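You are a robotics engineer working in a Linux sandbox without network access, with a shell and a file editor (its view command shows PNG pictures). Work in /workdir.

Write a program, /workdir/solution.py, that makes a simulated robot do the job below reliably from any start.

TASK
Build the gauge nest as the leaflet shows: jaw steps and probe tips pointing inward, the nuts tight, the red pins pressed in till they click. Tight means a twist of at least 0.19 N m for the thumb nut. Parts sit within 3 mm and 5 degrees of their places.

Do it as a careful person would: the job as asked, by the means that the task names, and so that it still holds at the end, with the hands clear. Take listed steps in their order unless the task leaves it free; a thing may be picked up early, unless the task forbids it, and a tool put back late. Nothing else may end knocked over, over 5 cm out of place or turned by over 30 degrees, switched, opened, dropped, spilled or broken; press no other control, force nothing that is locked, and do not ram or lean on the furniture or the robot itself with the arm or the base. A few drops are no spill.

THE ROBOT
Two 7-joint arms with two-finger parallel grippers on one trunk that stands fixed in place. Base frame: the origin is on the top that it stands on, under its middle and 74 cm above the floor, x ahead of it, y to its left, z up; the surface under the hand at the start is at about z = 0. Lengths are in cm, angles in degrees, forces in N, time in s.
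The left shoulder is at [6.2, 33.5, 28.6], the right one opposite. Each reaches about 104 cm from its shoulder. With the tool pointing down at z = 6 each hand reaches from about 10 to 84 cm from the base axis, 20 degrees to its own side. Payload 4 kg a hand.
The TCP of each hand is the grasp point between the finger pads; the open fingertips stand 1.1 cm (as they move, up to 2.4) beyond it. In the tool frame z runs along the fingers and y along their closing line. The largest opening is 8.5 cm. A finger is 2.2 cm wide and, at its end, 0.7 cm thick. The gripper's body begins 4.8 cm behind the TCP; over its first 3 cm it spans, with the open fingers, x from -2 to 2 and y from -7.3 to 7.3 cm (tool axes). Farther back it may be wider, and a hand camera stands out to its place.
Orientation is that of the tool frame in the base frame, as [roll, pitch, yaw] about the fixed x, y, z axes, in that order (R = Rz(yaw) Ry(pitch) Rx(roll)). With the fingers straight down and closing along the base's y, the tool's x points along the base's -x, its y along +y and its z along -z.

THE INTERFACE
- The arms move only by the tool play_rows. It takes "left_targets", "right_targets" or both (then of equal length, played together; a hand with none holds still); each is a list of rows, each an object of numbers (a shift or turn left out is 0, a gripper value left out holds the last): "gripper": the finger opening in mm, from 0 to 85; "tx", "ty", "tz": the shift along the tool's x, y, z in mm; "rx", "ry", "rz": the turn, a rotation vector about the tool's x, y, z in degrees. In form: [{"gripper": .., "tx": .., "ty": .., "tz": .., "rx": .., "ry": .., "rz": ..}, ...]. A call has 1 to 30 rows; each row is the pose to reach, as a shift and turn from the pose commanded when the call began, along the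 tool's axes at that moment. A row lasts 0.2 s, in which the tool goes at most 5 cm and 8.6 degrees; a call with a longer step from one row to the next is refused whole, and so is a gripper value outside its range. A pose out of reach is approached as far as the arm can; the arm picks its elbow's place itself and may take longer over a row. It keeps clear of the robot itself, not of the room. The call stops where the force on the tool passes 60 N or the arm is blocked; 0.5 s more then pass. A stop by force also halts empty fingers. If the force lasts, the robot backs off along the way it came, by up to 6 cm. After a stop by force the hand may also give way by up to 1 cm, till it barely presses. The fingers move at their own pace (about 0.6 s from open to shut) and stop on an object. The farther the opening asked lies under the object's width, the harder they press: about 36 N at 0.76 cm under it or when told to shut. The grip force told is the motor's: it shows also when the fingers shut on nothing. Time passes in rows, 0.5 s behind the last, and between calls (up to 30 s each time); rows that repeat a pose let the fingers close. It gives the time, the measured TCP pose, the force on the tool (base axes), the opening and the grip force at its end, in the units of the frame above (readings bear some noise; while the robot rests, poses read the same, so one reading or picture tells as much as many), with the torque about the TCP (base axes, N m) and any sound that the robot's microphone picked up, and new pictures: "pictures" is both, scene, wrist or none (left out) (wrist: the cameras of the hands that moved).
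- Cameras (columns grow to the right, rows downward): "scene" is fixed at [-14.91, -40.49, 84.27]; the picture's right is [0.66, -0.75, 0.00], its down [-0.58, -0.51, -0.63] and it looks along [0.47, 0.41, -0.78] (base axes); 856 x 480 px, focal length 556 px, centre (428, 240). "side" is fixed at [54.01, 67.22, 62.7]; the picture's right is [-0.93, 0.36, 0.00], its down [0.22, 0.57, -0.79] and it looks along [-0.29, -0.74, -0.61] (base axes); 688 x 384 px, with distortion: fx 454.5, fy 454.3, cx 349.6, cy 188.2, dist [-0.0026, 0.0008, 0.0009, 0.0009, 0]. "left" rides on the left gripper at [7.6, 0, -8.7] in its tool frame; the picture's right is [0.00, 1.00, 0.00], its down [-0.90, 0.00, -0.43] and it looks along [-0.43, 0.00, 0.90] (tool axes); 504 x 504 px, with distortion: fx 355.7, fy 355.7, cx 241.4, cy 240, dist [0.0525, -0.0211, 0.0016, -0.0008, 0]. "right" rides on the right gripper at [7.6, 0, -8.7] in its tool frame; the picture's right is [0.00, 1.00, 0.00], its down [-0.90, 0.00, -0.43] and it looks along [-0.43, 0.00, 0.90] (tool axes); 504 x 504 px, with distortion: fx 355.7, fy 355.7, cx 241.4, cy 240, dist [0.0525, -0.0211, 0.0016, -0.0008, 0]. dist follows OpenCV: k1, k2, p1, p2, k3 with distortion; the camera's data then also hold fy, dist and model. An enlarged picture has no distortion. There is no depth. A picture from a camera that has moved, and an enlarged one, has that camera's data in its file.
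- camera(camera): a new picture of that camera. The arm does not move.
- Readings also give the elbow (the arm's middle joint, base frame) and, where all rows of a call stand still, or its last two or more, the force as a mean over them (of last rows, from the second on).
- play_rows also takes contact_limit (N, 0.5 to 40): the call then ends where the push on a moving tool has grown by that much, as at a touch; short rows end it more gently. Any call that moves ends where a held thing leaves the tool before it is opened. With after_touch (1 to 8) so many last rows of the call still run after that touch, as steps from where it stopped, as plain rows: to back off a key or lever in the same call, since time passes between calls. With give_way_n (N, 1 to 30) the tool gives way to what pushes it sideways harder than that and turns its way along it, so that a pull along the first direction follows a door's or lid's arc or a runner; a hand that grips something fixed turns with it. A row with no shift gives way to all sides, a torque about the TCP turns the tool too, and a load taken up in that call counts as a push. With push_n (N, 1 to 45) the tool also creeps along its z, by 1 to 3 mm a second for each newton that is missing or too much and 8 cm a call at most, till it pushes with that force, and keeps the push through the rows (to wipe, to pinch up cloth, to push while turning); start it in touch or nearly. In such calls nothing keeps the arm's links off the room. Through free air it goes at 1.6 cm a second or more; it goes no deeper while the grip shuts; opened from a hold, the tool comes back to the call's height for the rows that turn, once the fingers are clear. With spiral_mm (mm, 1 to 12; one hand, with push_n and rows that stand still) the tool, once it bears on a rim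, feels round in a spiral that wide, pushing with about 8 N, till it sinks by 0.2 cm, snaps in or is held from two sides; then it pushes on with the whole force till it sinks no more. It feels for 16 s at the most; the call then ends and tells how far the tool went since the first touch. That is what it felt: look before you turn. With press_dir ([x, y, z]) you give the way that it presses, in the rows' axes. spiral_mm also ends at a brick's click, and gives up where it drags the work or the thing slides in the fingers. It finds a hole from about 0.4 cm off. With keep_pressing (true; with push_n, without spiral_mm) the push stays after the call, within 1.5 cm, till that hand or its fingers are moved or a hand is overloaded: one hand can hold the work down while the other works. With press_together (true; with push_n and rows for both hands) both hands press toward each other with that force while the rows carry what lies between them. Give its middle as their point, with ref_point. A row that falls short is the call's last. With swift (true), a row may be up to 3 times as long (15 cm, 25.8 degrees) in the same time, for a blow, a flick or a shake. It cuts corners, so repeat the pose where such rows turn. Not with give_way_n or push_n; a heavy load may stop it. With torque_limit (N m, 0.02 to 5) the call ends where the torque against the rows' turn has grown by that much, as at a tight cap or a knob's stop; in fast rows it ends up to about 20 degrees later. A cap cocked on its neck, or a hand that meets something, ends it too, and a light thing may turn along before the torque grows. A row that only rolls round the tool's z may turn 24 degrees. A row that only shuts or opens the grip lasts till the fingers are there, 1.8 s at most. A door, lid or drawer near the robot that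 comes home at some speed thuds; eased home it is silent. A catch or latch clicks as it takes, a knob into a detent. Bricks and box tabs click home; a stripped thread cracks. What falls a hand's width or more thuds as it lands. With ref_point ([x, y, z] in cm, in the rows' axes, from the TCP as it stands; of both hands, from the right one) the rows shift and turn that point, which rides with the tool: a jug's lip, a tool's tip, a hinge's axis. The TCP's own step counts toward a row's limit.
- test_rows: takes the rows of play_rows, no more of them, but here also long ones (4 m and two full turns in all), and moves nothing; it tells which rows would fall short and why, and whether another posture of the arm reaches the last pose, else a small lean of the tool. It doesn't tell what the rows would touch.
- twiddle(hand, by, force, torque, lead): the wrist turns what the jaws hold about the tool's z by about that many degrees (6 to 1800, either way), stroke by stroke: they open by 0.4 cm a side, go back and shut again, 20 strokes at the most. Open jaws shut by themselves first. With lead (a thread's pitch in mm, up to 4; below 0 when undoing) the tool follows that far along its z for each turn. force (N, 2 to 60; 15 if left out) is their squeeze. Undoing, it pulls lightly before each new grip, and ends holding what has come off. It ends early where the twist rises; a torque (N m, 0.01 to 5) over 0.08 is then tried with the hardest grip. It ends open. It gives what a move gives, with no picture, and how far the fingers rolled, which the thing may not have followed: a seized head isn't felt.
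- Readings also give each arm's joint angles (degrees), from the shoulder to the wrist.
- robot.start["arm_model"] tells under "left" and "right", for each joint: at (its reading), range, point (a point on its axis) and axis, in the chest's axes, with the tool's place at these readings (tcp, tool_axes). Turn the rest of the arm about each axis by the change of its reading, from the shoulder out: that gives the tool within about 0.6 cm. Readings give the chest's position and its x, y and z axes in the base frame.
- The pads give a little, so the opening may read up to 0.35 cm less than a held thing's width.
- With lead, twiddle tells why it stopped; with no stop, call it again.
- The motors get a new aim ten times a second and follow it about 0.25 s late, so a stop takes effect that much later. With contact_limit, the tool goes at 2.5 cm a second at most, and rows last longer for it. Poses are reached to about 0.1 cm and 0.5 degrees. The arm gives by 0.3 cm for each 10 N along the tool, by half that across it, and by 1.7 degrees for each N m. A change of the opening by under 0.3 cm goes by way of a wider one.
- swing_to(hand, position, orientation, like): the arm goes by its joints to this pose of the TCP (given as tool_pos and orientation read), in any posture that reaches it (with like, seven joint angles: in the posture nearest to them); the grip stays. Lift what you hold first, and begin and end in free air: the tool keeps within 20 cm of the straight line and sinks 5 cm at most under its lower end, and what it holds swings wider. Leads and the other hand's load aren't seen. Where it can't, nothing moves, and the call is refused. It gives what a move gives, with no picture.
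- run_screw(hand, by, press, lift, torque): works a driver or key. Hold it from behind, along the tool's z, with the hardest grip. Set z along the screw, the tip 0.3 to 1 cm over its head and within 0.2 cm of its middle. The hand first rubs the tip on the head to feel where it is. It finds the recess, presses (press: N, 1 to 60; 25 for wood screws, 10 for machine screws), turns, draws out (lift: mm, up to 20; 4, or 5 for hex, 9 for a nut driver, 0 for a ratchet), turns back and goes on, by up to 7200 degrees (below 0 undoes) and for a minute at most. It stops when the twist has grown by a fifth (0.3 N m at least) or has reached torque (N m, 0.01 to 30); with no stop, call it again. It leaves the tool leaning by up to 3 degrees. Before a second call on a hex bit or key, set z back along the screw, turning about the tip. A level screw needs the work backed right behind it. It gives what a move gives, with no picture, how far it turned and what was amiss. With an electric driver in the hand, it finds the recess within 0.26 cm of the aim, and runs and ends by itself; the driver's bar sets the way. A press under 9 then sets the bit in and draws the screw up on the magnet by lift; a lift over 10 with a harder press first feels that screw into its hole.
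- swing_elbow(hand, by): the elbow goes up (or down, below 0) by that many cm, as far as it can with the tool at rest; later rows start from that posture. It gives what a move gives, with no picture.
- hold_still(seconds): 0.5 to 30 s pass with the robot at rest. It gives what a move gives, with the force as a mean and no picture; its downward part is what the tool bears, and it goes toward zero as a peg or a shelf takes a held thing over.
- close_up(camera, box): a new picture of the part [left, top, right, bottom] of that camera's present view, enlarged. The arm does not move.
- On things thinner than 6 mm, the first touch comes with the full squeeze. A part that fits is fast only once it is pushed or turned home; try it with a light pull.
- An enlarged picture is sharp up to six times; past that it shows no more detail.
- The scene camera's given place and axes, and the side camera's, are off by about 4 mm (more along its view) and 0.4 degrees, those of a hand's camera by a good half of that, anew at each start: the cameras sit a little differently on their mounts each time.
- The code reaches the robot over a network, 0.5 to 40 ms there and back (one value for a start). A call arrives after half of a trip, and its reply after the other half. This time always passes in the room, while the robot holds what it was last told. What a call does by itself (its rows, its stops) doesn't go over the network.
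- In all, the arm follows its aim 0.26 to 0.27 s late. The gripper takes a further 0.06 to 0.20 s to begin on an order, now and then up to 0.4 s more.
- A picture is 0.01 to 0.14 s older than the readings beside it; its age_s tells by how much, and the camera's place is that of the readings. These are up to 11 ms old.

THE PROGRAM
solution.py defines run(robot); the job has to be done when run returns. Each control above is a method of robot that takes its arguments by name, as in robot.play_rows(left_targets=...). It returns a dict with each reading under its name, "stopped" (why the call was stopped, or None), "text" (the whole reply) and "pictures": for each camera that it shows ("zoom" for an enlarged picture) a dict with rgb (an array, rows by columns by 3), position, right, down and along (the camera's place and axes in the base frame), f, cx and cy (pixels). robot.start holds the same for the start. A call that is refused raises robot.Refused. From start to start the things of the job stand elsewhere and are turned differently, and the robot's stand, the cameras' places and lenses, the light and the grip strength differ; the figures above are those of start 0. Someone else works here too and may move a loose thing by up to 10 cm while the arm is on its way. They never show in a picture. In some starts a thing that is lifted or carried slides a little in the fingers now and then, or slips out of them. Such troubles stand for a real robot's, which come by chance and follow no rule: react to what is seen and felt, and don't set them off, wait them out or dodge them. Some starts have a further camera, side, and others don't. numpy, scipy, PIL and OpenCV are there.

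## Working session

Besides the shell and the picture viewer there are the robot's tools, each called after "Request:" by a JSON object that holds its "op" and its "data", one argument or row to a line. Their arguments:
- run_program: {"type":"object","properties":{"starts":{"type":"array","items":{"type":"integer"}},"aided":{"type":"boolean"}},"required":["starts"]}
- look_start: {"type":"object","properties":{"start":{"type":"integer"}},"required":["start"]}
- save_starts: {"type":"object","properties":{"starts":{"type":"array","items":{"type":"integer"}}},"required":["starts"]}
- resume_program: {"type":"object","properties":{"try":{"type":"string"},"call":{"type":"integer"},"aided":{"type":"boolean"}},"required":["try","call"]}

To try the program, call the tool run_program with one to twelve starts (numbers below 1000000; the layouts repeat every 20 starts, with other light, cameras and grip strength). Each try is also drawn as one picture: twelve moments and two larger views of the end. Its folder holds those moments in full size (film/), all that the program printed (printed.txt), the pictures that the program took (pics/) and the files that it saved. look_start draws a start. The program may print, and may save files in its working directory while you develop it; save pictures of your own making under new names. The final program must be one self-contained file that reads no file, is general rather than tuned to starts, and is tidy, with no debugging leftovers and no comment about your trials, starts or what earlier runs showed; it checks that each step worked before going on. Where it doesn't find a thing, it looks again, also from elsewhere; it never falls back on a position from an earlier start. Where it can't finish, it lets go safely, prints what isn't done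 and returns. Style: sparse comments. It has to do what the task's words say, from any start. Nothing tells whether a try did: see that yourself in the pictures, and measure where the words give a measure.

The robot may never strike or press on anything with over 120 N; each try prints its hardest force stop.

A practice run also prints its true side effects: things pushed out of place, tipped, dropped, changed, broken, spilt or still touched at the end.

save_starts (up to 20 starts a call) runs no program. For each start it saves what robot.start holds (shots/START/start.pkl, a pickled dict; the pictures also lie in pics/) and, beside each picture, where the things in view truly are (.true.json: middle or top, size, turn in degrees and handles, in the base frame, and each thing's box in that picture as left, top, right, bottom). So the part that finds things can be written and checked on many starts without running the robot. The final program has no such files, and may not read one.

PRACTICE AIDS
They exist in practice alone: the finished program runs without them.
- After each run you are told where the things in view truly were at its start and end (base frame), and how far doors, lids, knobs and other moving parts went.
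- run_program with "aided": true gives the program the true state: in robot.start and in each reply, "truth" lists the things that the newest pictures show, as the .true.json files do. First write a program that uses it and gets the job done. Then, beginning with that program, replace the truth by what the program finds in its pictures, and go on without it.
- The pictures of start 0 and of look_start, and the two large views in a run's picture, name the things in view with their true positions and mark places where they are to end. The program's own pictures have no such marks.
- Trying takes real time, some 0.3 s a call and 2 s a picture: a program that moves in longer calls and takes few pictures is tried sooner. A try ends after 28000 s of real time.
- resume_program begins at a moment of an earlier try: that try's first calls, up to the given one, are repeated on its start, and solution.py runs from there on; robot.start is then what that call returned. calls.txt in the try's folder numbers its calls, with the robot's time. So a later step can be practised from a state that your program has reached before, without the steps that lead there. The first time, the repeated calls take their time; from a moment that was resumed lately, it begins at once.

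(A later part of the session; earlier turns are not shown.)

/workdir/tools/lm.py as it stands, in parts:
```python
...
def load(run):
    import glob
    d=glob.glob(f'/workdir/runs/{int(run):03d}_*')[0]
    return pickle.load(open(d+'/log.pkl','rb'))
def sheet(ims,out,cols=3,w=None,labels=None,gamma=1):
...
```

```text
truly, at the start (base frame, cm): centring cone middle [48.0, -24.4, 2.6], turned -133.0 degrees; stepped jaw middle [47.3, -5.1, 0.9], turned 56.0 degrees; gauge probe middle [39.3, 9.7, 2.0], turned 124.0 degrees; stepped jaw middle [25.8, -18.9, 0.9], turned -168.0 degrees; gauge probe middle [47.7, 19.3, 0.8], turned -71.0 degrees; stepped jaw middle [15.3, -30.5, 0.9], turned 79.0 degrees; gauge probe middle [45.9, 30.8, 0.8], turned -113.0 degrees; thumb nut middle [46.3, -13.7, 0.9], turned -62.0 degrees; locking pin middle [26.6, -30.1, 1.5], turned 69.0 degrees; thumb nut middle [5.2, -10.5, 0.9], turned -39.0 degrees; locking pin middle [35.7, -36.9, 1.5], turned -30.0 degrees; thumb nut middle [31.4, -28.2, 0.9], turned -154.0 degrees; locking pin middle [22.0, -11.1, 1.5], turned 33.0 degrees; leaflet middle [62.2, 5.1, 13.3], turned -89.0 degrees; probe rest middle [37.2, 26.9, 1.3], turned -91.0 degrees; pin stand middle [40.5, -21.5, 1.3], turned -90.0 degrees
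truly, at the end (base frame, cm): centring cone middle [48.0, -24.4, 2.6], turned -133.0 degrees; stepped jaw middle [47.3, -5.1, 0.9], turned 56.0 degrees; gauge probe middle [39.3, 9.7, 2.0], turned 124.0 degrees; stepped jaw middle [25.8, -18.9, 0.9], turned -168.0 degrees; gauge probe middle [47.7, 19.3, 0.8], turned -71.0 degrees; stepped jaw middle [15.3, -30.5, 0.9], turned 79.0 degrees; gauge probe middle [45.9, 30.8, 0.8], turned -113.0 degrees; thumb nut middle [46.3, -13.7, 0.9], turned -62.0 degrees; locking pin middle [26.6, -30.1, 1.5], turned 69.0 degrees; thumb nut middle [5.2, -10.5, 0.9], turned -39.0 degrees; locking pin middle [35.7, -36.9, 1.5], turned -30.0 degrees; thumb nut middle [31.4, -28.2, 0.9], turned -154.0 degrees; locking pin middle [22.0, -11.1, 1.5], turned 33.0 degrees; probe rest middle [37.2, 26.9, 1.3], turned -91.0 degrees; pin stand middle [40.5, -21.5, 1.3], turned -90.0 degrees
move left [42.   13.44 31.  ] err [-0.01  0.    0.08] [-0.1 -0.1  0.1] [5.5, 16.8, -30.8, 88.5, 8.8, 76.9, 142.8] 1.0
move right [ 42.   -39.39  31.  ] err [ 0.04 -0.18 -0.34] [ 0.  -0.2 -0. ] [40.5, 12.6, 63.1, 98.8, -11.8, 75.4, -154.9] 2.4
swing right [ 38 -42  32] err [-0.02 -0.03 -0.02] [ 0.14  0.14 -0.16] [-24.   1.   0. 104. -10.  71.  72.] [-5.2, 0.4, 19.7, 104.8, -10.0, 71.7, 72.0] dt 12.0 wall 6.8 None
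swing left [34 10 30] err [-0.04  0.04 -0.04] [ 0.08 -0.11  0.22] [ 32.   6.   0. 103. -10.  68.  71.] [25.3, 5.7, -6.7, 102.9, -9.1, 67.8, 70.4] dt 4.4 wall 2.9 None
swing left [26  0 28] err [-0.02 -0.07 -0.03] [ 0.09  0.05 -0.02] [ 59.   6.   0. 107.  -0.  58.   0.] [56.7, 5.8, -2.1, 106.6, 0.2, 57.7, -0.1] dt 4.3 wall 2.5 None
swing left [36 42 30] err [-0.05  0.   -0.02] [-0.12  0.07 -0.32] [-17.  -5.   0. 114.   0.  61.  -0.] [-13.6, -5.4, 3.3, 113.9, 0.1, 61.5, 0.4] dt 4.1 wall 2.6 None
swing right [ 40 -18  32] err [-0.02  0.03  0.  ] [0.14 0.17 0.15] [ 24.  -1.   0. 108.  -0.  59.   0.] [17.6, -1.2, -5.6, 107.4, -0.5, 58.9, 0.9] dt 4.3 wall 2.6 None
swing right [ 24 -14  28] err [-0.06  0.04 -0.02] [ 0.21 -0.07  0.13] [ 47.   4.   0. 109.  -0.  77.   0.] [43.6, 3.4, -2.9, 109.2, 0.1, 77.2, 0.1] dt 1.8 wall 1.2 None
swing right [ 30 -38  28] err [-0.01 -0.02  0.04] [0.31 0.04 0.32] [-12.   1.   0. 112.  -0.  77.   0.] [11.9, 0.7, 24.6, 112.1, -0.3, 77.4, 1.5] dt 3.2 wall 2.2 None

start 11: the program ran to its end; ended at 29 s after 16 calls; force stops 0; side effects: none; picture: runs/009_start11/film.png
truly, at the start (base frame, cm): centring cone middle [23.5, -7.6, 2.6], turned 104.0 degrees; stepped jaw middle [43.7, -5.0, 0.9], turned 69.0 degrees; gauge probe middle [25.8, 21.5, 0.8], turned 63.0 degrees; stepped jaw middle [5.4, -17.8, 0.9], turned 144.0 degrees; gauge probe middle [35.1, 25.1, 0.8], turned -31.0 degrees; stepped jaw middle [9.3, 2.5, 0.9], turned -35.0 degrees; gauge probe middle [34.0, 11.2, 2.1], turned 23.0 degrees; thumb nut middle [37.3, -29.7, 0.9], turned 135.0 degrees; locking pin middle [17.4, -17.5, 1.5], turned -72.0 degrees; thumb nut middle [20.4, -24.2, 0.9], turned -97.0 degrees; locking pin middle [30.2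, -1.0, 2.7], turned -132.0 degrees; thumb nut middle [53.9, -23.4, 0.9], turned -106.0 degrees; locking pin middle [47.4, 3.8, 1.5], turned -13.0 degrees; leaflet middle [61.8, 6.3, 13.3], turned -89.0 degrees; probe rest middle [40.0, 31.1, 1.3], turned -108.0 degrees; pin stand middle [40.5, -16.5, 1.3], turned -90.0 degrees
truly, at the end (base frame, cm): centring cone middle [23.5, -7.6, 2.6], turned 104.0 degrees; stepped jaw middle [43.7, -5.0, 0.9], turned 69.0 degrees; gauge probe middle [25.8, 21.5, 0.8], turned 63.0 degrees; stepped jaw middle [5.4, -17.8, 0.9], turned 144.0 degrees; gauge probe middle [35.1, 25.1, 0.8], turned -31.0 degrees; stepped jaw middle [9.3, 2.5, 0.9], turned -35.0 degrees; gauge probe middle [34.0, 11.2, 2.1], turned 23.0 degrees; thumb nut middle [37.3, -29.7, 0.9], turned 135.0 degrees; locking pin middle [17.4, -17.5, 1.5], turned -72.0 degrees; thumb nut middle [20.4, -24.2, 0.9], turned -97.0 degrees; locking pin middle [30.2, -1.0, 2.7], turned -132.0 degrees; thumb nut middle [53.9, -23.4, 0.9], turned -106.0 degrees; locking pin middle [47.4, 3.8, 1.5], turned -13.0 degrees; probe rest middle [40.0, 31.1, 1.3], turned -108.0 degrees; pin stand middle [40.5, -16.5, 1.3], turned -90.0 degrees
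move left [42.   17.99 31.  ] err [-0.03 -0.09 -0.04] [ 0.  -0.3 -0. ] [-15.6, 18.0, -51.1, 91.8, 14.3, 76.8, 142.7] 1.2
move right [ 42.   -28.06  31.  ] err [-0.09 -0.04 -0.02] [-0.1 -0.3 -0. ] [-48.6, 32.8, -90.0, 95.9, 33.1, 84.9, 135.5] 2.1
swing right [ 38 -42  32] err [-0.01 -0.01  0.02] [ 0.14 -0.   -0.07] [-24.   1.   0. 104. -10.  71.  72.] [-30.5, 1.0, -5.9, 104.1, -9.8, 71.6, 71.7] dt 4.8 wall 3.1 None
swing left [34 10 30] err [0.03 0.03 0.01] [-0.  -0.  -0.3] [ 32.   6.   0. 103. -10.  68.  71.] [27.5, 5.7, -4.1, 102.8, -9.5, 68.0, 71.4] dt 4.3 wall 2.7 None
swing left [26  0 28] err [-0.04  0.    0.03] [-0.12 -0.19 -0.2 ] [ 59.   6.   0. 107.  -0.  58.   0.] [59.4, 5.4, 0.9, 107.0, -0.1, 57.4, 0.4] dt 4.3 wall 2.6 None
swing left [36 42 30] err [0.03 0.04 0.04] [-0.22  0.04 -0.23] [-17.  -5.   0. 114.   0.  61.  -0.] [-10.9, -5.3, 5.9, 113.8, 0.3, 61.6, 0.1] dt 4.1 wall 2.6 None
swing right [ 40 -18  32] err [-0.03 -0.05 -0.03] [-0.09 -0.04  0.07] [ 24.  -1.   0. 108.  -0.  59.   0.] [19.7, -1.4, -3.7, 107.6, -0.1, 58.8, 0.5] dt 4.4 wall 2.8 None
swing right [ 24 -14  28] err [-0.08  0.   -0.03] [ 0.15 -0.28  0.17] [ 47.   4.   0. 109.  -0.  77.   0.] [43.2, 3.3, -3.5, 109.4, 0.3, 77.0, -0.2] dt 1.7 wall 1.2 None
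swing right [ 30 -38  28] err [-0.03 -0.05 -0.02] [ 0.29 -0.06  0.12] [-12.   1.   0. 112.  -0.  77.   0.] [11.3, 0.6, 24.2, 112.3, -0.4, 77.2, 1.3] dt 3.3 wall 2.0 None
```

```bash
cd /workdir; ls runs; grep -h -E 'REFUSED|STOP|stopped' runs/0{09,1,2}*/printed.txt | cut -c1-250
```

```text
002_start0
003_start19
004_start7
005_start7
006_start7
007_start7
008_start7
009_start0
009_start1
009_start10
009_start11
009_start2
009_start3
009_start4
009_start5
009_start6
009_start7
009_start8
009_start9grep: runs/01*/printed.txt: No such file or directory
grep: runs/02*/printed.txt: No such file or directory
```

```bash
cd /workdir; ls; ls runs src tools; cat src/a_geom.py; cat src/x0.py
```

```text
pics
runs
shots
solution.py
src
start0
tools
v
runs:
002_start0
003_start19
004_start7
005_start7
006_start7
007_start7
008_start7
009_start0
009_start1
009_start10
009_start11
009_start2
009_start3
009_start4
009_start5
009_start6
009_start7
009_start8
009_start9

src:
a_geom.py
x0.py

tools:
lm.py
meas.py
mont.py
"""Builds the gauge nest: cone, jaws, thumb nuts, probes, locking pins.

Lengths are in cm and angles in degrees. A pose is a 4x4 matrix.
"""
import math

import cv2
import numpy as np
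from scipy import ndimage
from scipy.spatial.transform import Rotation

X, Y, Z = np.eye(3)


# ---------------------------------------------------------------- poses

def unit(v):
    v = np.asarray(v, float)
    return v / (np.linalg.norm(v, axis=-1, keepdims=True) + 1e-12)


def rot(axis, angle):
    x, y, z = unit(axis)
    k = np.array([[0, -z, y], [z, 0, -x], [-y, x, 0]])
    a = math.radians(angle)
    return np.eye(3) + math.sin(a) * k + (1 - math.cos(a)) * k @ k


def pose(p=(0, 0, 0), R=None):
    T = np.eye(4)
    T[:3, 3] = p
    if R is not None:
        T[:3, :3] = R
    return T


def turn(axis, angle):
    return pose(R=rot(axis, angle))


def inv(T):
    return pose(-T[:3, :3].T @ T[:3, 3], T[:3, :3].T)


def apply(T, P):
    return np.asarray(P, float) @ T[:3, :3].T + T[:3, 3]


def shifted(T, d):
    return pose(T[:3, 3] + d, T[:3, :3])


def nudge(v):
    """Pose of a shift v[:3] and a rotation vector v[3:] in radians."""
    return pose(v[:3], Rotation.from_rotvec(v[3:]).as_matrix())


def rotvec(R):
    return Rotation.from_matrix(R).as_rotvec(degrees=True)


def angle_between(a, b):
    return math.degrees(math.acos(np.clip(unit(a) @ unit(b), -1, 1)))


def align(a, b):
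    """The smallest rotation that takes direction a to direction b."""
    axis = np.cross(unit(a), unit(b))
    if np.linalg.norm(axis) < 1e-6:
        axis = np.cross(a, X if abs(unit(a)[0]) < 0.9 else Y)
    return rot(axis, angle_between(a, b))


def heading(v):
    return math.degrees(math.atan2(v[1], v[0]))


def polar(r, angle, z=0.0):
    return np.array([r * math.cos(math.radians(angle)), r * math.sin(math.radians(angle)), z])


def wrap(a):
    return (a + 180) % 360 - 180


def norm(v):
    return float(np.linalg.norm(v))


# ---------------------------------------------------------------- solids

class Shape:
    """A union of convex pieces, with the edges that show in a picture."""

    def __init__(self, step=0.25):
        self.step = step
        self.pieces, self.tints, self.hulls, self.cones = [], [], [], []
        self.points, self.tangents = np.zeros((0, 3)), np.zeros((0, 3))
        self.marks = []

    def _piece(self, normals, anchors, corners, tint, T):
        n = unit(normals) @ T[:3, :3].T
        self.pieces.append((n, np.sum(n * apply(T, anchors), 1)))
        self.hulls.append(apply(T, corners))
        self.tints.append(tint)
        self.centres = np.array([h.mean(0) for h in self.hulls])
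        self.radii = np.array([np.linalg.norm(h - c, axis=1).max() for h, c in zip(self.hulls, self.centres)])
        self.reach = float((np.linalg.norm(self.centres, axis=1) + self.radii).max())

    def _edge(self, P, tangents, T):
        self.points = np.vstack([self.points, apply(T, P)])
        self.tangents = np.vstack([self.tangents, unit(tangents) @ T[:3, :3].T])

    def _count(self, length, least):
        return max(least, int(length / self.step))

    def line(self, a, b, T=np.eye(4)):
        a, b = np.asarray(a, float), np.asarray(b, float)
        n = self._count(norm(b - a), 1)
        self._edge(a + np.outer((np.arange(n) + 0.5) / n, b - a), np.tile(b - a, (n, 1)), T)
        return self

    def ring(self, r, z, T=np.eye(4)):
        n = min(self._count(6.3 * r, 12), 120)
        a = np.arange(n) * 2 * math.pi / n
        self._edge(np.c_[r * np.cos(a), r * np.sin(a), np.full(n, z)], np.c_[-np.sin(a), np.cos(a), 0 * a], T)
        return self

    def hole(self, r, z, T=np.eye(4)):
        first = len(self.points)
        self.ring(r, z, T)
        self.marks += range(first, len(self.points))
        return self

    def prism(self, x0, x1, section, tint, T=np.eye(4), edges=True):
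        """A convex (y, z) section drawn out along x."""
        s = np.array(section, float)
        d = np.roll(s, -1, 0) - s
        n = np.c_[d[:, 1], -d[:, 0]]
        n *= np.sign(np.sum(n * (s - s.mean(0)), 1))[:, None]
        a, b = np.c_[np.full(len(s), x0), s], np.c_[np.full(len(s), x1), s]
        self._piece(np.vstack([np.c_[np.zeros(len(s)), n], -X, X]), np.vstack([a, a[0], b[0]]),
                    np.vstack([a, b]), tint, T)
        for i in range(len(s) if edges else 0):
            self.line(a[i], b[i], T).line(a[i - 1], a[i], T).line(b[i - 1], b[i], T)
        return self

    def box(self, x, y, z, tint, T=np.eye(4), edges=True):
        return self.prism(*x, [(y[0], z[0]), (y[1], z[0]), (y[1], z[1]), (y[0], z[1])], tint, T, edges)

    def lathe(self, profile, tint, T=np.eye(4), edges=True, sides=20):
        """A convex (radius, z) profile turned about z."""
        a = np.arange(sides) * 2 * math.pi / sides
        out = np.c_[np.cos(a), np.sin(a), 0 * a]
        normals, anchors = [[-Z, Z]], [[Z * profile[0][1], Z * profile[-1][1]]]
        for (r0, z0), (r1, z1) in zip(profile, profile[1:]):
            normals.append(out * (z1 - z0) + Z * (r0 - r1))
            anchors.append(out * r0 + Z * z0)
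            if edges:
                self.cones.append((T, r0, z0, r1, z1, self._count(z1 - z0, 1)))
        self._piece(np.vstack(normals), np.vstack(anchors), np.vstack([out * r + Z * z for r, z in profile]), tint, T)
        for r, z in profile if edges else ():
            self.ring(r, z, T)
        return self

    def outline(self, eye):
        """Points on all edges and contours, with their tangents, for a camera at eye."""
        P, D = [self.points], [self.tangents]
        for T, r0, z0, r1, z1, n in self.cones:
            e = apply(inv(T), eye)
            c = (r0 + (r1 - r0) * (e[2] - z0) / (z1 - z0)) / (math.hypot(e[0], e[1]) + 1e-9)
            for side in (-1, 1):
                a = heading(e) + side * math.degrees(math.acos(np.clip(c, -1, 1)))
                p0, p1 = apply(T, [polar(r0, a, z0), polar(r1, a, z1)])
                P.append(p0 + np.outer((np.arange(n) + 0.5) / n, p1 - p0))
                D.append(np.tile(unit(p1 - p0) * (abs(c) < 0.97), (n, 1)))
        return np.vstack(P), np.vstack(D)

    def cast(self, eye, rays):
        """Distance, piece and normal of the first hit along each unit ray."""
        far = np.full(len(rays), np.inf)
        piece, normal = np.full(len(rays), -1), np.zeros((len(rays), 3))
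        to = self.centres - eye
        near = np.sum(to * to, 1) - (rays @ to.T) ** 2 < self.radii ** 2 * 1.1
        for k in np.flatnonzero(near.any(0)):
            n, d = self.pieces[k]
            i = np.flatnonzero(near[:, k])
            rate = rays[i] @ n.T + 1e-12
            t = (d - n @ eye) / rate
            ins = np.where(rate < 0, t, -np.inf)
            enter = ins.max(1)
            hit = (enter < np.where(rate > 0, t, np.inf).min(1)) & (enter > 0) & (enter < far[i])
            far[i[hit]], piece[i[hit]], normal[i[hit]] = enter[hit], k, n[ins.argmax(1)[hit]]
        return far, piece, normal

    def distance(self, P, limit=2.0):
        """Distance of each point from the surface, negative inside and at most limit."""
        out = np.full(len(P), limit)
        for k, (n, d) in enumerate(self.pieces):
            i = np.flatnonzero(np.sum((P - self.centres[k]) ** 2, 1) < (self.radii[k] + limit) ** 2)
            if len(i):
                out[i] = np.minimum(out[i], (P[i] @ n.T - d).max(1))
        return out
import math, pickle, os, time
import numpy as np
from scipy.spatial.transform import Rotation as Rot

def rpy(o): return Rot.from_euler('xyz', o, degrees=True).as_matrix()
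def Rz(a): return Rot.from_euler('z', a, degrees=True).as_matrix()
def Ry(a): return Rot.from_euler('y', a, degrees=True).as_matrix()
def Rx(a): return Rot.from_euler('x', a, degrees=True).as_matrix()
DOWN = np.diag([-1., 1., -1.])
LOG = []
class X:
    def __init__(s, robot):
        s.robot = robot; s.r = robot.start
    def pose(s, h):
        return np.array(s.r[h + '_tool_pos']), rpy(s.r[h + '_orientation'])
    def rows(s, h, p, R, step=4.0, turn=8.0, via=0):
        p0, R0 = s.pose(h)
        d = R0.T @ (np.array(p) - p0) * 10
        rv = Rot.from_matrix(R0.T @ R).as_rotvec(degrees=True)
        n = max(1, math.ceil(np.linalg.norm(d) / 10 / step), math.ceil(np.linalg.norm(rv) / turn))
        return [dict(zip(('tx','ty','tz','rx','ry','rz'), map(float, np.r_[d, rv] * k / n))) for k in range(1, n + 1)]
    def play(s, h, rows, **kw):
        s.r = s.robot.play_rows(**{h + '_targets': rows}, **kw)
        if s.r['stopped']: print('STOP', s.r['stopped'])
        return s.r
    def move(s, h, p, R, fix=1, step=4.0, **kw):
        for k in range(1 + fix):
            s.play(h, s.rows(h, p, R, step)[:30], **kw)
            p1, R1 = s.pose(h)
            print('move', h, np.round(p, 2), 'err', np.round(p1 - p, 2), np.round(Rot.from_matrix(R1 @ R.T).as_rotvec(degrees=True), 2), s.r[h + '_joint angles'], s.r['t'])
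            if s.r['stopped']: break
        return s.r
    def grip(s, h, w):
        return s.play(h, [{'gripper': w}])
    def shot(s, cam, box=None, tag=''):
        r = s.robot.close_up(camera=cam, box=[float(b) for b in box]) if box is not None else s.robot.camera(camera=cam)
        pic = list(r['pictures'].values())[0]
        LOG.append(dict(pic, cam=cam, tag=tag, state={k: v for k, v in s.r.items() if k != 'pictures'}, reply={k: v for k, v in r.items() if k != 'pictures'}))
        return pic
    def look(s, h, target, dist, R):
        cam = np.array([7.6, 0, -8.7]); al = np.array([-.43, 0, .9028])
        p = np.array(target) - R @ (cam + al * dist)
        s.move(h, p, R, fix=0)
    def zoom(s, h, target, k, tag=''):
        p, R = s.pose(h)
        q = R.T @ (np.array(target) - p) - [7.6, 0, -8.7]
        z = q @ [-.43, 0, .9028]; u = 241.4 + 355.7 * q[1] / z; v = 240 + 355.7 * (q @ [-.9028, 0, -.43]) / z
        w = 252 / k
        u = np.clip(u, w, 504 - w); v = np.clip(v, w, 504 - w)
        return s.shot(h, [u - w, v - w, u + w, v + w], tag)
def dump(): pickle.dump(LOG, open('log.pkl', 'wb'))

def ik(h, p, R):
    s = 1 if h == 'left' else -1
    S = np.array([6, 33*s, 28.6]); W = np.array(p) - 30.95 * R[:, 2] - S
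    d = np.linalg.norm(W); az = math.degrees(math.atan2(W[1], W[0]))
    q4 = 180 - math.degrees(math.acos((42.1**2 + 31.4**2 - d*d) / (2*42.1*31.4)))
    q2 = 90 - math.degrees(math.asin(W[2]/d)) - math.degrees(math.acos((42.1**2 + d*d - 31.4**2) / (2*42.1*d)))
    M = (Rz(az) @ Ry(q2 + q4)).T @ R @ Rz(180)
    a, b, c = Rot.from_matrix(M).as_euler('ZYZ', degrees=True)
    if abs(a) > 90: a, b, c = a - 180*np.sign(a), -b, c - 180*np.sign(c)
    return [float(v) for v in (-s*az, q2, 0, q4, s*a, b, s*c)]
def swing(s, h, p, R):
    q = ik(h, p, R); t0 = s.r['t']; w0 = time.time()
    try:
        s.r = s.robot.swing_to(hand=h, position=[float(v) for v in p], orientation=[float(v) for v in Rot.from_matrix(R).as_euler('xyz', degrees=True)], like=q)
    except s.robot.Refused as e:
        print('REFUSED', h, np.round(p,1), np.round(q), e); return
    p1, R1 = s.pose(h)
    print('swing', h, np.round(p, 1), 'err', np.round(p1 - p, 2), np.round(Rot.from_matrix(R1 @ R.T).as_rotvec(degrees=True), 2), np.round(q), s.r[h + '_joint angles'], 'dt %.1f wall %.1f' % (s.r['t'] - t0, time.time()-w0), s.r['stopped'])
X.swing = swing
def look(s, h, target, dist, R):
    s.swing(h, np.array(target) - R @ (np.array([7.6, 0, -8.7]) + np.array([-.43, 0, .9028]) * dist), R)
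X.look = look

def show(s, h, tag):
    r = s.r
    extra = [l for l in r['text'].split('\n') if not l.startswith(('left_', 'right_', 't:', 'chest'))]
    print(tag, 't', r['t'], r[h+'_tool_pos'], r[h+'_orientation'], 'F', r[h+'_wrist_force'], 'M', r[h+'_moment'], 'w', r[h+'_gripper_width'], r[h+'_grasp_force'], extra)
X.show = show
def fine(s, h, p, R, n=4, step=2, **kw):
    out = []
    for k in range(n):
        rows = s.rows(h, p, R, step)
        s.play(h, rows + rows[-1:], **kw)
        p1, R1 = s.pose(h); e = p1 - p
        out.append((np.round(e, 2).tolist(), round(float(np.linalg.norm(Rot.from_matrix(R1 @ R.T).as_rotvec(degrees=True))), 2)))
        if np.linalg.norm(e) < .025 or s.r['stopped']: break
    print('  fine', out)
X.fine = fine
def down(s, h, d, lim=6, step=.5):
    n = math.ceil(abs(d) / step)
    s.play(h, [{'tz': 10 * d * k / n} for k in range(1, n + 1)], **({'contact_limit': lim} if lim else {}))
X.down = down
```

```bash
cd /workdir; cat tools/meas.py; cat tools/lm.py; cat solution.py | tail -60; cat shots/3/pics/*scene*.true.json | head -c 3500
```

```text
import sys; sys.path[:0]=['/workdir/tools','/workdir/src']
from lm import *
from a_geom import *
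from scipy.optimize import least_squares
def campose(p):
    R=np.c_[p['right'],p['down'],p['along']]; u,_,v=np.linalg.svd(R); return pose(p['position'],u@v)
def proj(p,C,P):
    q=apply(inv(C),P); return q[:,:2]/q[:,2:]*p['f']+[p['cx'],p['cy']]
def samples(p,C,shape,T):
    eye=apply(inv(T),C[:3,3]); P,D=shape.outline(eye)
    ray=unit(P-eye); dist=np.linalg.norm(P-eye,axis=1); side=np.cross(ray,D); ok=np.linalg.norm(side,axis=1)>.3; side=unit(side)
    fa,pa,na=shape.cast(eye,unit(P+.025*side-eye)); fb,pb,nb=shape.cast(eye,unit(P-.025*side-eye))
    near=np.minimum(fa,fb)
    ok&=(np.maximum(fa,fb)>dist-.12)&(near<dist+.3)
    with np.errstate(invalid='ignore'): jump=np.abs(fa-fb)>.3
    tn=np.array(shape.tints+['none'])
    real=jump|(np.sum(na*nb,1)<.85)|(tn[pa]!=tn[pb]); real[shape.marks]=True; ok&=real
    W=apply(T,P); uv=proj(p,C,W); n=unit(proj(p,C,apply(T,P+.02*side))-uv)
    ok&=(uv>8).all(1)&(uv<495).all(1)
    return ok,uv,n,tn[pa],tn[pb]
def search(p,uv,n,rng):
    if 'F' not in p: p['F']=cv2.GaussianBlur(np.sqrt(p['rgb'].astype(np.float32)+4),(0,0),.8)
    s=np.arange(-rng-1,rng+1.01,.5); g=(uv[:,None]+n[:,None]*s[None,:,None]).astype(np.float32)
    t=np.c_[-n[:,1],n[:,0]][:,None].astype(np.float32)
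    pr=sum(cv2.remap(p['F'],g+k*t,None,cv2.INTER_LINEAR,borderMode=cv2.BORDER_REPLICATE) for k in(-1.5,0,1.5))/3
    d=np.linalg.norm(pr[:,2:]-pr[:,:-2],axis=2); s=s[1:-1]
    pk=(d[:,1:-1]>=d[:,2:])&(d[:,1:-1]>=d[:,:-2])
    k=(np.where(pk,d[:,1:-1],0)*np.exp(-.5*(s[1:-1]/rng)**2)).argmax(1)+1; i=np.arange(len(k))
    a,b,c=d[i,k-1],d[i,k],d[i,k+1]
    return s[k]+.25*np.clip((a-c)/(a-2*b+c-1e-9),-2,2),b*pk[i,k-1]
def fit(views,build,par,free,ranges=(12,8,5,3,2),thr=.25,use=None,prior=None,quiet=False):
    """build(par)->list of (shape,T); par has m0..m5 mount"""
    def mount(par): return nudge(np.array([par.get(f'm{i}',0) for i in range(6)])*[1,1,1,.01745,.01745,.01745])
    for rng in ranges:
        obs=[];B=build(par)
        for p in views:
          for bi,(sh,T) in enumerate(B):
            if 'only' in p and p['only']!=bi: continue
            C=campose(p)@mount(par); ok,uv,n,ta,tb=samples(p,C,sh,T)
            if use: ok&=use(ta,tb)
            i=np.flatnonzero(ok)
            if not len(i): continue
            off,st=search(p,uv[i]+par.get('px',0),n[i],rng); g=st>thr
            obs.append((p,bi,i[g],(uv[i]+par.get('px',0)+n[i]*off[:,None])[g],n[i][g],np.minimum(st[g],1.5)**.5,uv[i]))
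        counts=[];oc=Shape._count
        def rec(s,l,m): counts.append(oc(s,l,m)); return counts[-1]
        Shape._count=rec; build(par); 
        def res(x,split=False):
            q=dict(par,**dict(zip(free,x))); it=iter(counts); Shape._count=lambda s,l,m:next(it); B=build(q); M=mount(q); out=[]
            for p,bi,i,tg,n,w,_ in obs:
                sh,T=B[bi]; C=campose(p)@M; P,_=sh.outline(apply(inv(T),C[:3,3]))
                out.append(np.sum((proj(p,C,apply(T,P[i]))+q.get('px',0)-tg)*n,1)*w)
            if split: return out
            return np.concatenate(out+[(x-x0)*3])
        x0=np.array([par[k] for k in free],float)
        r=least_squares(res,x0,loss='cauchy',f_scale=rng/4,max_nfev=6,diff_step=None,x_scale=.1)
        sp=res(r.x,True); Shape._count=oc
        par.update(dict(zip(free,r.x)))
        if not quiet: print(rng,len(r.fun),'med',np.round(np.median(np.abs(r.fun)),3))
    print({k:round(float(par[k]),3) for k in free})
    return obs,sp,mount(par)
def overlay(views,build,par,M,gamma=.6):
    ims=[]
    for p in views:
        im=(255*(p['rgb']/255.)**gamma).astype(np.uint8).copy()
        for sh,T in build(par):
            ok,uv,n,_,_=samples(p,campose(p)@M,sh,T)
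            for u in uv[ok]+par.get('px',0): cv2.circle(im,(int(round(u[0])),int(round(u[1]))),1,(255,0,255),-1)
        ims.append(im)
    return ims
import pickle,sys,re
import numpy as np, cv2
from PIL import Image
def load(run):
    import glob
    d=glob.glob(f'/workdir/runs/{int(run):03d}_*')[0]
    return pickle.load(open(d+'/log.pkl','rb'))
def sheet(ims,out,cols=3,w=None,labels=None,gamma=1):
    ims=[np.array(i) for i in ims]
    if w: ims=[cv2.resize(i,(w,int(i.shape[0]*w/i.shape[1])),interpolation=cv2.INTER_AREA) for i in ims]
    if gamma!=1: ims=[(255*(i/255.)**gamma).astype(np.uint8) for i in ims]
    W=max(i.shape[1] for i in ims);H=max(i.shape[0] for i in ims)
    rows=(len(ims)+cols-1)//cols
    M=np.zeros((H*rows,W*cols,3),np.uint8)
    for k,i in enumerate(ims):
        i=np.ascontiguousarray(i)
        if labels: cv2.putText(i,str(labels[k]),(3,14),0,0.5,(255,255,0),1)
        M[(k//cols)*H:(k//cols)*H+i.shape[0],(k%cols)*W:(k%cols)*W+i.shape[1]]=i
    Image.fromarray(M).save(out)
if __name__=='__main__':
    L=load(sys.argv[1]); pat=sys.argv[2]
    cols=int(sys.argv[3]) if len(sys.argv)>3 else 3
    w=int(sys.argv[4]) if len(sys.argv)>4 else 0
    g=float(sys.argv[5]) if len(sys.argv)>5 else 1
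    S=[(i,p) for i,p in enumerate(L) if re.search(pat,f"#{i}# "+p['tag'])]
    sheet([p['rgb'] for i,p in S],'/workdir/v/a.png',cols,w or None,[f"{i} {p['tag']}" for i,p in S],g)
    print(len(S))
def ik(h, p, R):
    s = 1 if h == 'left' else -1
    S = np.array([6, 33*s, 28.6]); W = np.array(p) - 30.95 * R[:, 2] - S
    d = np.linalg.norm(W); az = math.degrees(math.atan2(W[1], W[0]))
    q4 = 180 - math.degrees(math.acos((42.1**2 + 31.4**2 - d*d) / (2*42.1*31.4)))
    q2 = 90 - math.degrees(math.asin(W[2]/d)) - math.degrees(math.acos((42.1**2 + d*d - 31.4**2) / (2*42.1*d)))
    M = (Rz(az) @ Ry(q2 + q4)).T @ R @ Rz(180)
    a, b, c = Rot.from_matrix(M).as_euler('ZYZ', degrees=True)
    if abs(a) > 90: a, b, c = a - 180*np.sign(a), -b, c - 180*np.sign(c)
    return [float(v) for v in (-s*az, q2, 0, q4, s*a, b, s*c)]
def swing(s, h, p, R):
    q = ik(h, p, R); t0 = s.r['t']; w0 = time.time()
    try:
        s.r = s.robot.swing_to(hand=h, position=[float(v) for v in p], orientation=[float(v) for v in Rot.from_matrix(R).as_euler('xyz', degrees=True)], like=q)
    except s.robot.Refused as e:
        print('REFUSED', h, np.round(p,1), np.round(q), e); return
    p1, R1 = s.pose(h)
    print('swing', h, np.round(p, 1), 'err', np.round(p1 - p, 2), np.round(Rot.from_matrix(R1 @ R.T).as_rotvec(degrees=True), 2), np.round(q), s.r[h + '_joint angles'], 'dt %.1f wall %.1f' % (s.r['t'] - t0, time.time()-w0), s.r['stopped'])
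X.swing = swing
def look(s, h, target, dist, R):
    s.swing(h, np.array(target) - R @ (np.array([7.6, 0, -8.7]) + np.array([-.43, 0, .9028]) * dist), R)
X.look = look

def show(s, h, tag):
    r = s.r
    extra = [l for l in r['text'].split('\n') if not l.startswith(('left_', 'right_', 't:', 'chest'))]
    print(tag, 't', r['t'], r[h+'_tool_pos'], r[h+'_orientation'], 'F', r[h+'_wrist_force'], 'M', r[h+'_moment'], 'w', r[h+'_gripper_width'], r[h+'_grasp_force'], extra)
X.show = show
def fine(s, h, p, R, n=4, step=2, **kw):
    out = []
    for k in range(n):
        rows = s.rows(h, p, R, step)
        s.play(h, rows + rows[-1:], **kw)
        p1, R1 = s.pose(h); e = p1 - p
        out.append((np.round(e, 2).tolist(), round(float(np.linalg.norm(Rot.from_matrix(R1 @ R.T).as_rotvec(degrees=True))), 2)))
        if np.linalg.norm(e) < .025 or s.r['stopped']: break
    print('  fine', out)
X.fine = fine
def down(s, h, d, lim=6, step=.5):
    n = math.ceil(abs(d) / step)
    s.play(h, [{'tz': 10 * d * k / n} for k in range(1, n + 1)], **({'contact_limit': lim} if lim else {}))
X.down = down
def run(robot):
    x = X(robot)
    for h in ('left', 'right'):
        p, R = x.pose(h)
        x.move(h, [min(p[0], 42), p[1], max(p[2], 31)], R, fix=0)
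    def go(h, px, py, z, rel, tilt):
        s = 1 if h == 'left' else -1
        az = math.degrees(math.atan2(py - 33 * s, px - 6))
        x.swing(h, [px, py, z], Rz(az + 180 + rel) @ DOWN @ Ry(tilt))
    def snap(h, tag): x.shot(h, [0, 0, 504, 504], tag)
    go('right', 38, -42, 32, 60, 10); snap('right', 'R0')
    go('left', 34, 10, 30, -60, 10); snap('left', 'L0')
    go('left', 26, 0, 28, 0, 10); snap('left', 'L1')
    go('left', 36, 42, 30, 0, 10); snap('left', 'L2')
    go('right', 40, -18, 32, 0, 15); snap('right', 'R1')
    go('right', 24, -14, 28, 0, -10); snap('right', 'R2')
    go('right', 30, -38, 28, 0, -10); snap('right', 'R3')
    dump()
{"time_s": 0.0, "things": [{"name": "centring cone", "centre": [25.9, -39.0, 2.6], "size": [5.4, 5.4, 5.2], "yaw": 93.0, "tilt": 0, "foot_top_z": [0.0, 5.2], "box": [416, 397, 461, 451]}, {"name": "stepped jaw", "centre": [46.2, -27.8, 0.9], "size": [4.8, 2.0, 1.8], "yaw": -39.0, "tilt": 0, "foot_top_z": [0.0, 1.8], "box": [573, 346, 614, 378]}, {"name": "gauge probe", "centre": [28.8, 37.1, 0.8], "size": [8.8, 1.7, 1.7], "yaw": -90.0, "tilt": 10, "foot_top_z": [-0.4, 2.0], "box": [461, 110, 469, 130]}, {"name": "stepped jaw", "centre": [22.9, -19.7, 0.9], "size": [4.8, 2.0, 1.8], "yaw": -163.0, "tilt": 0, "foot_top_z": [0.0, 1.8], "box": [405, 299, 440, 321]}, {"name": "gauge probe", "centre": [44.6, -1.8, 1.1], "size": [8.8, 1.7, 1.7], "yaw": 169.0, "tilt": 71, "foot_top_z": [-0.7, 2.9], "box": [532, 225, 584, 243]}, {"name": "stepped jaw", "centre": [46.9, -13.6, 0.9], "size": [4.8, 2.0, 1.8], "yaw": 104.0, "tilt": 0, "foot_top_z": [0.0, 1.8], "box": [570, 270, 595, 302]}, {"name": "gauge probe", "centre": [45.3, 38.5, 1.4], "size": [8.8, 1.7, 1.7], "yaw": -156.0, "tilt": 16, "foot_top_z": [-0.6, 3.4], "box": [523, 111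, 558, 119]}, {"name": "thumb nut", "centre": [21.2, -4.3, 0.9], "size": [2.5, 2.4, 1.7], "yaw": -32.0, "tilt": 0, "foot_top_z": [0.0, 1.7], "box": [410, 233, 425, 248]}, {"name": "locking pin", "centre": [17.0, 0.9, 1.5], "size": [2.2, 2.2, 3.0], "yaw": 171.0, "tilt": 0, "foot_top_z": [0.0, 3.0], "box": [389, 209, 401, 226]}, {"name": "thumb nut", "centre": [14.7, -14.4, 0.9], "size": [2.5, 2.4, 1.7], "yaw": 17.0, "tilt": 0, "foot_top_z": [0.0, 1.7], "box": [362, 273, 379, 290]}, {"name": "locking pin", "centre": [26.8, 12.6, 2.7], "size": [2.2, 2.2, 3.0], "yaw": -130.0, "tilt": 0, "foot_top_z": [1.2, 4.2], "box": [448, 167, 460, 183]}, {"name": "thumb nut", "centre": [13.7, -30.9, 0.9], "size": [2.5, 2.4, 1.7], "yaw": 176.0, "tilt": 0, "foot_top_z": [0.0, 1.7], "box": [338, 358, 358, 378]}, {"name": "locking pin", "centre": [19.7, 5.5, 1.5], "size": [2.2, 2.2, 3.0], "yaw": 55.0, "tilt": 0, "foot_top_z": [0.0, 3.0], "box": [406, 193, 419, 210]}, {"name": "leaflet", "centre": [61.5, 11.9, 13.3], "size": [42.0, 19.3, 26.5], "yaw": -89.0, "tilt": 0, "foot_top_z": [0.0, 26.5], "box": [572, 9, 737, 274]}, {"name": "pin stand", "centre": [40.5, -16.5, 1.3], "size": [12.4, 3.6, 2.5], "yaw": -90.0, "tilt": 0, "foot_top_z": [0.0, 2.5], "box": [527, 267, 559, 334]}, {"name": "probe rest", "centre": [38.7, 33.3, 1.3], "size": [11.0, 12.4, 2.5], "yaw": -93.0, "tilt": 0, "foot_top_z": [0.0, 2.5], "box": [481, 115, 542, 147]}]}
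```

```bash
cd /workdir; cat > /tmp/s1.py <<'E'
import sys; sys.path[:0]=['/workdir/tools']
from lm import *
s=sys.argv[1]
L=pickle.load(open(f'/workdir/runs/009_start{s}/log.pkl','rb'))
sheet([p['rgb'] for p in L],'/workdir/v/a.png',4,None,[p['tag'] for p in L])
E
python3 /tmp/s1.py 3; cp v/a.png v/b.png; python3 /tmp/s1.py 0
```

```text
(no output)
```

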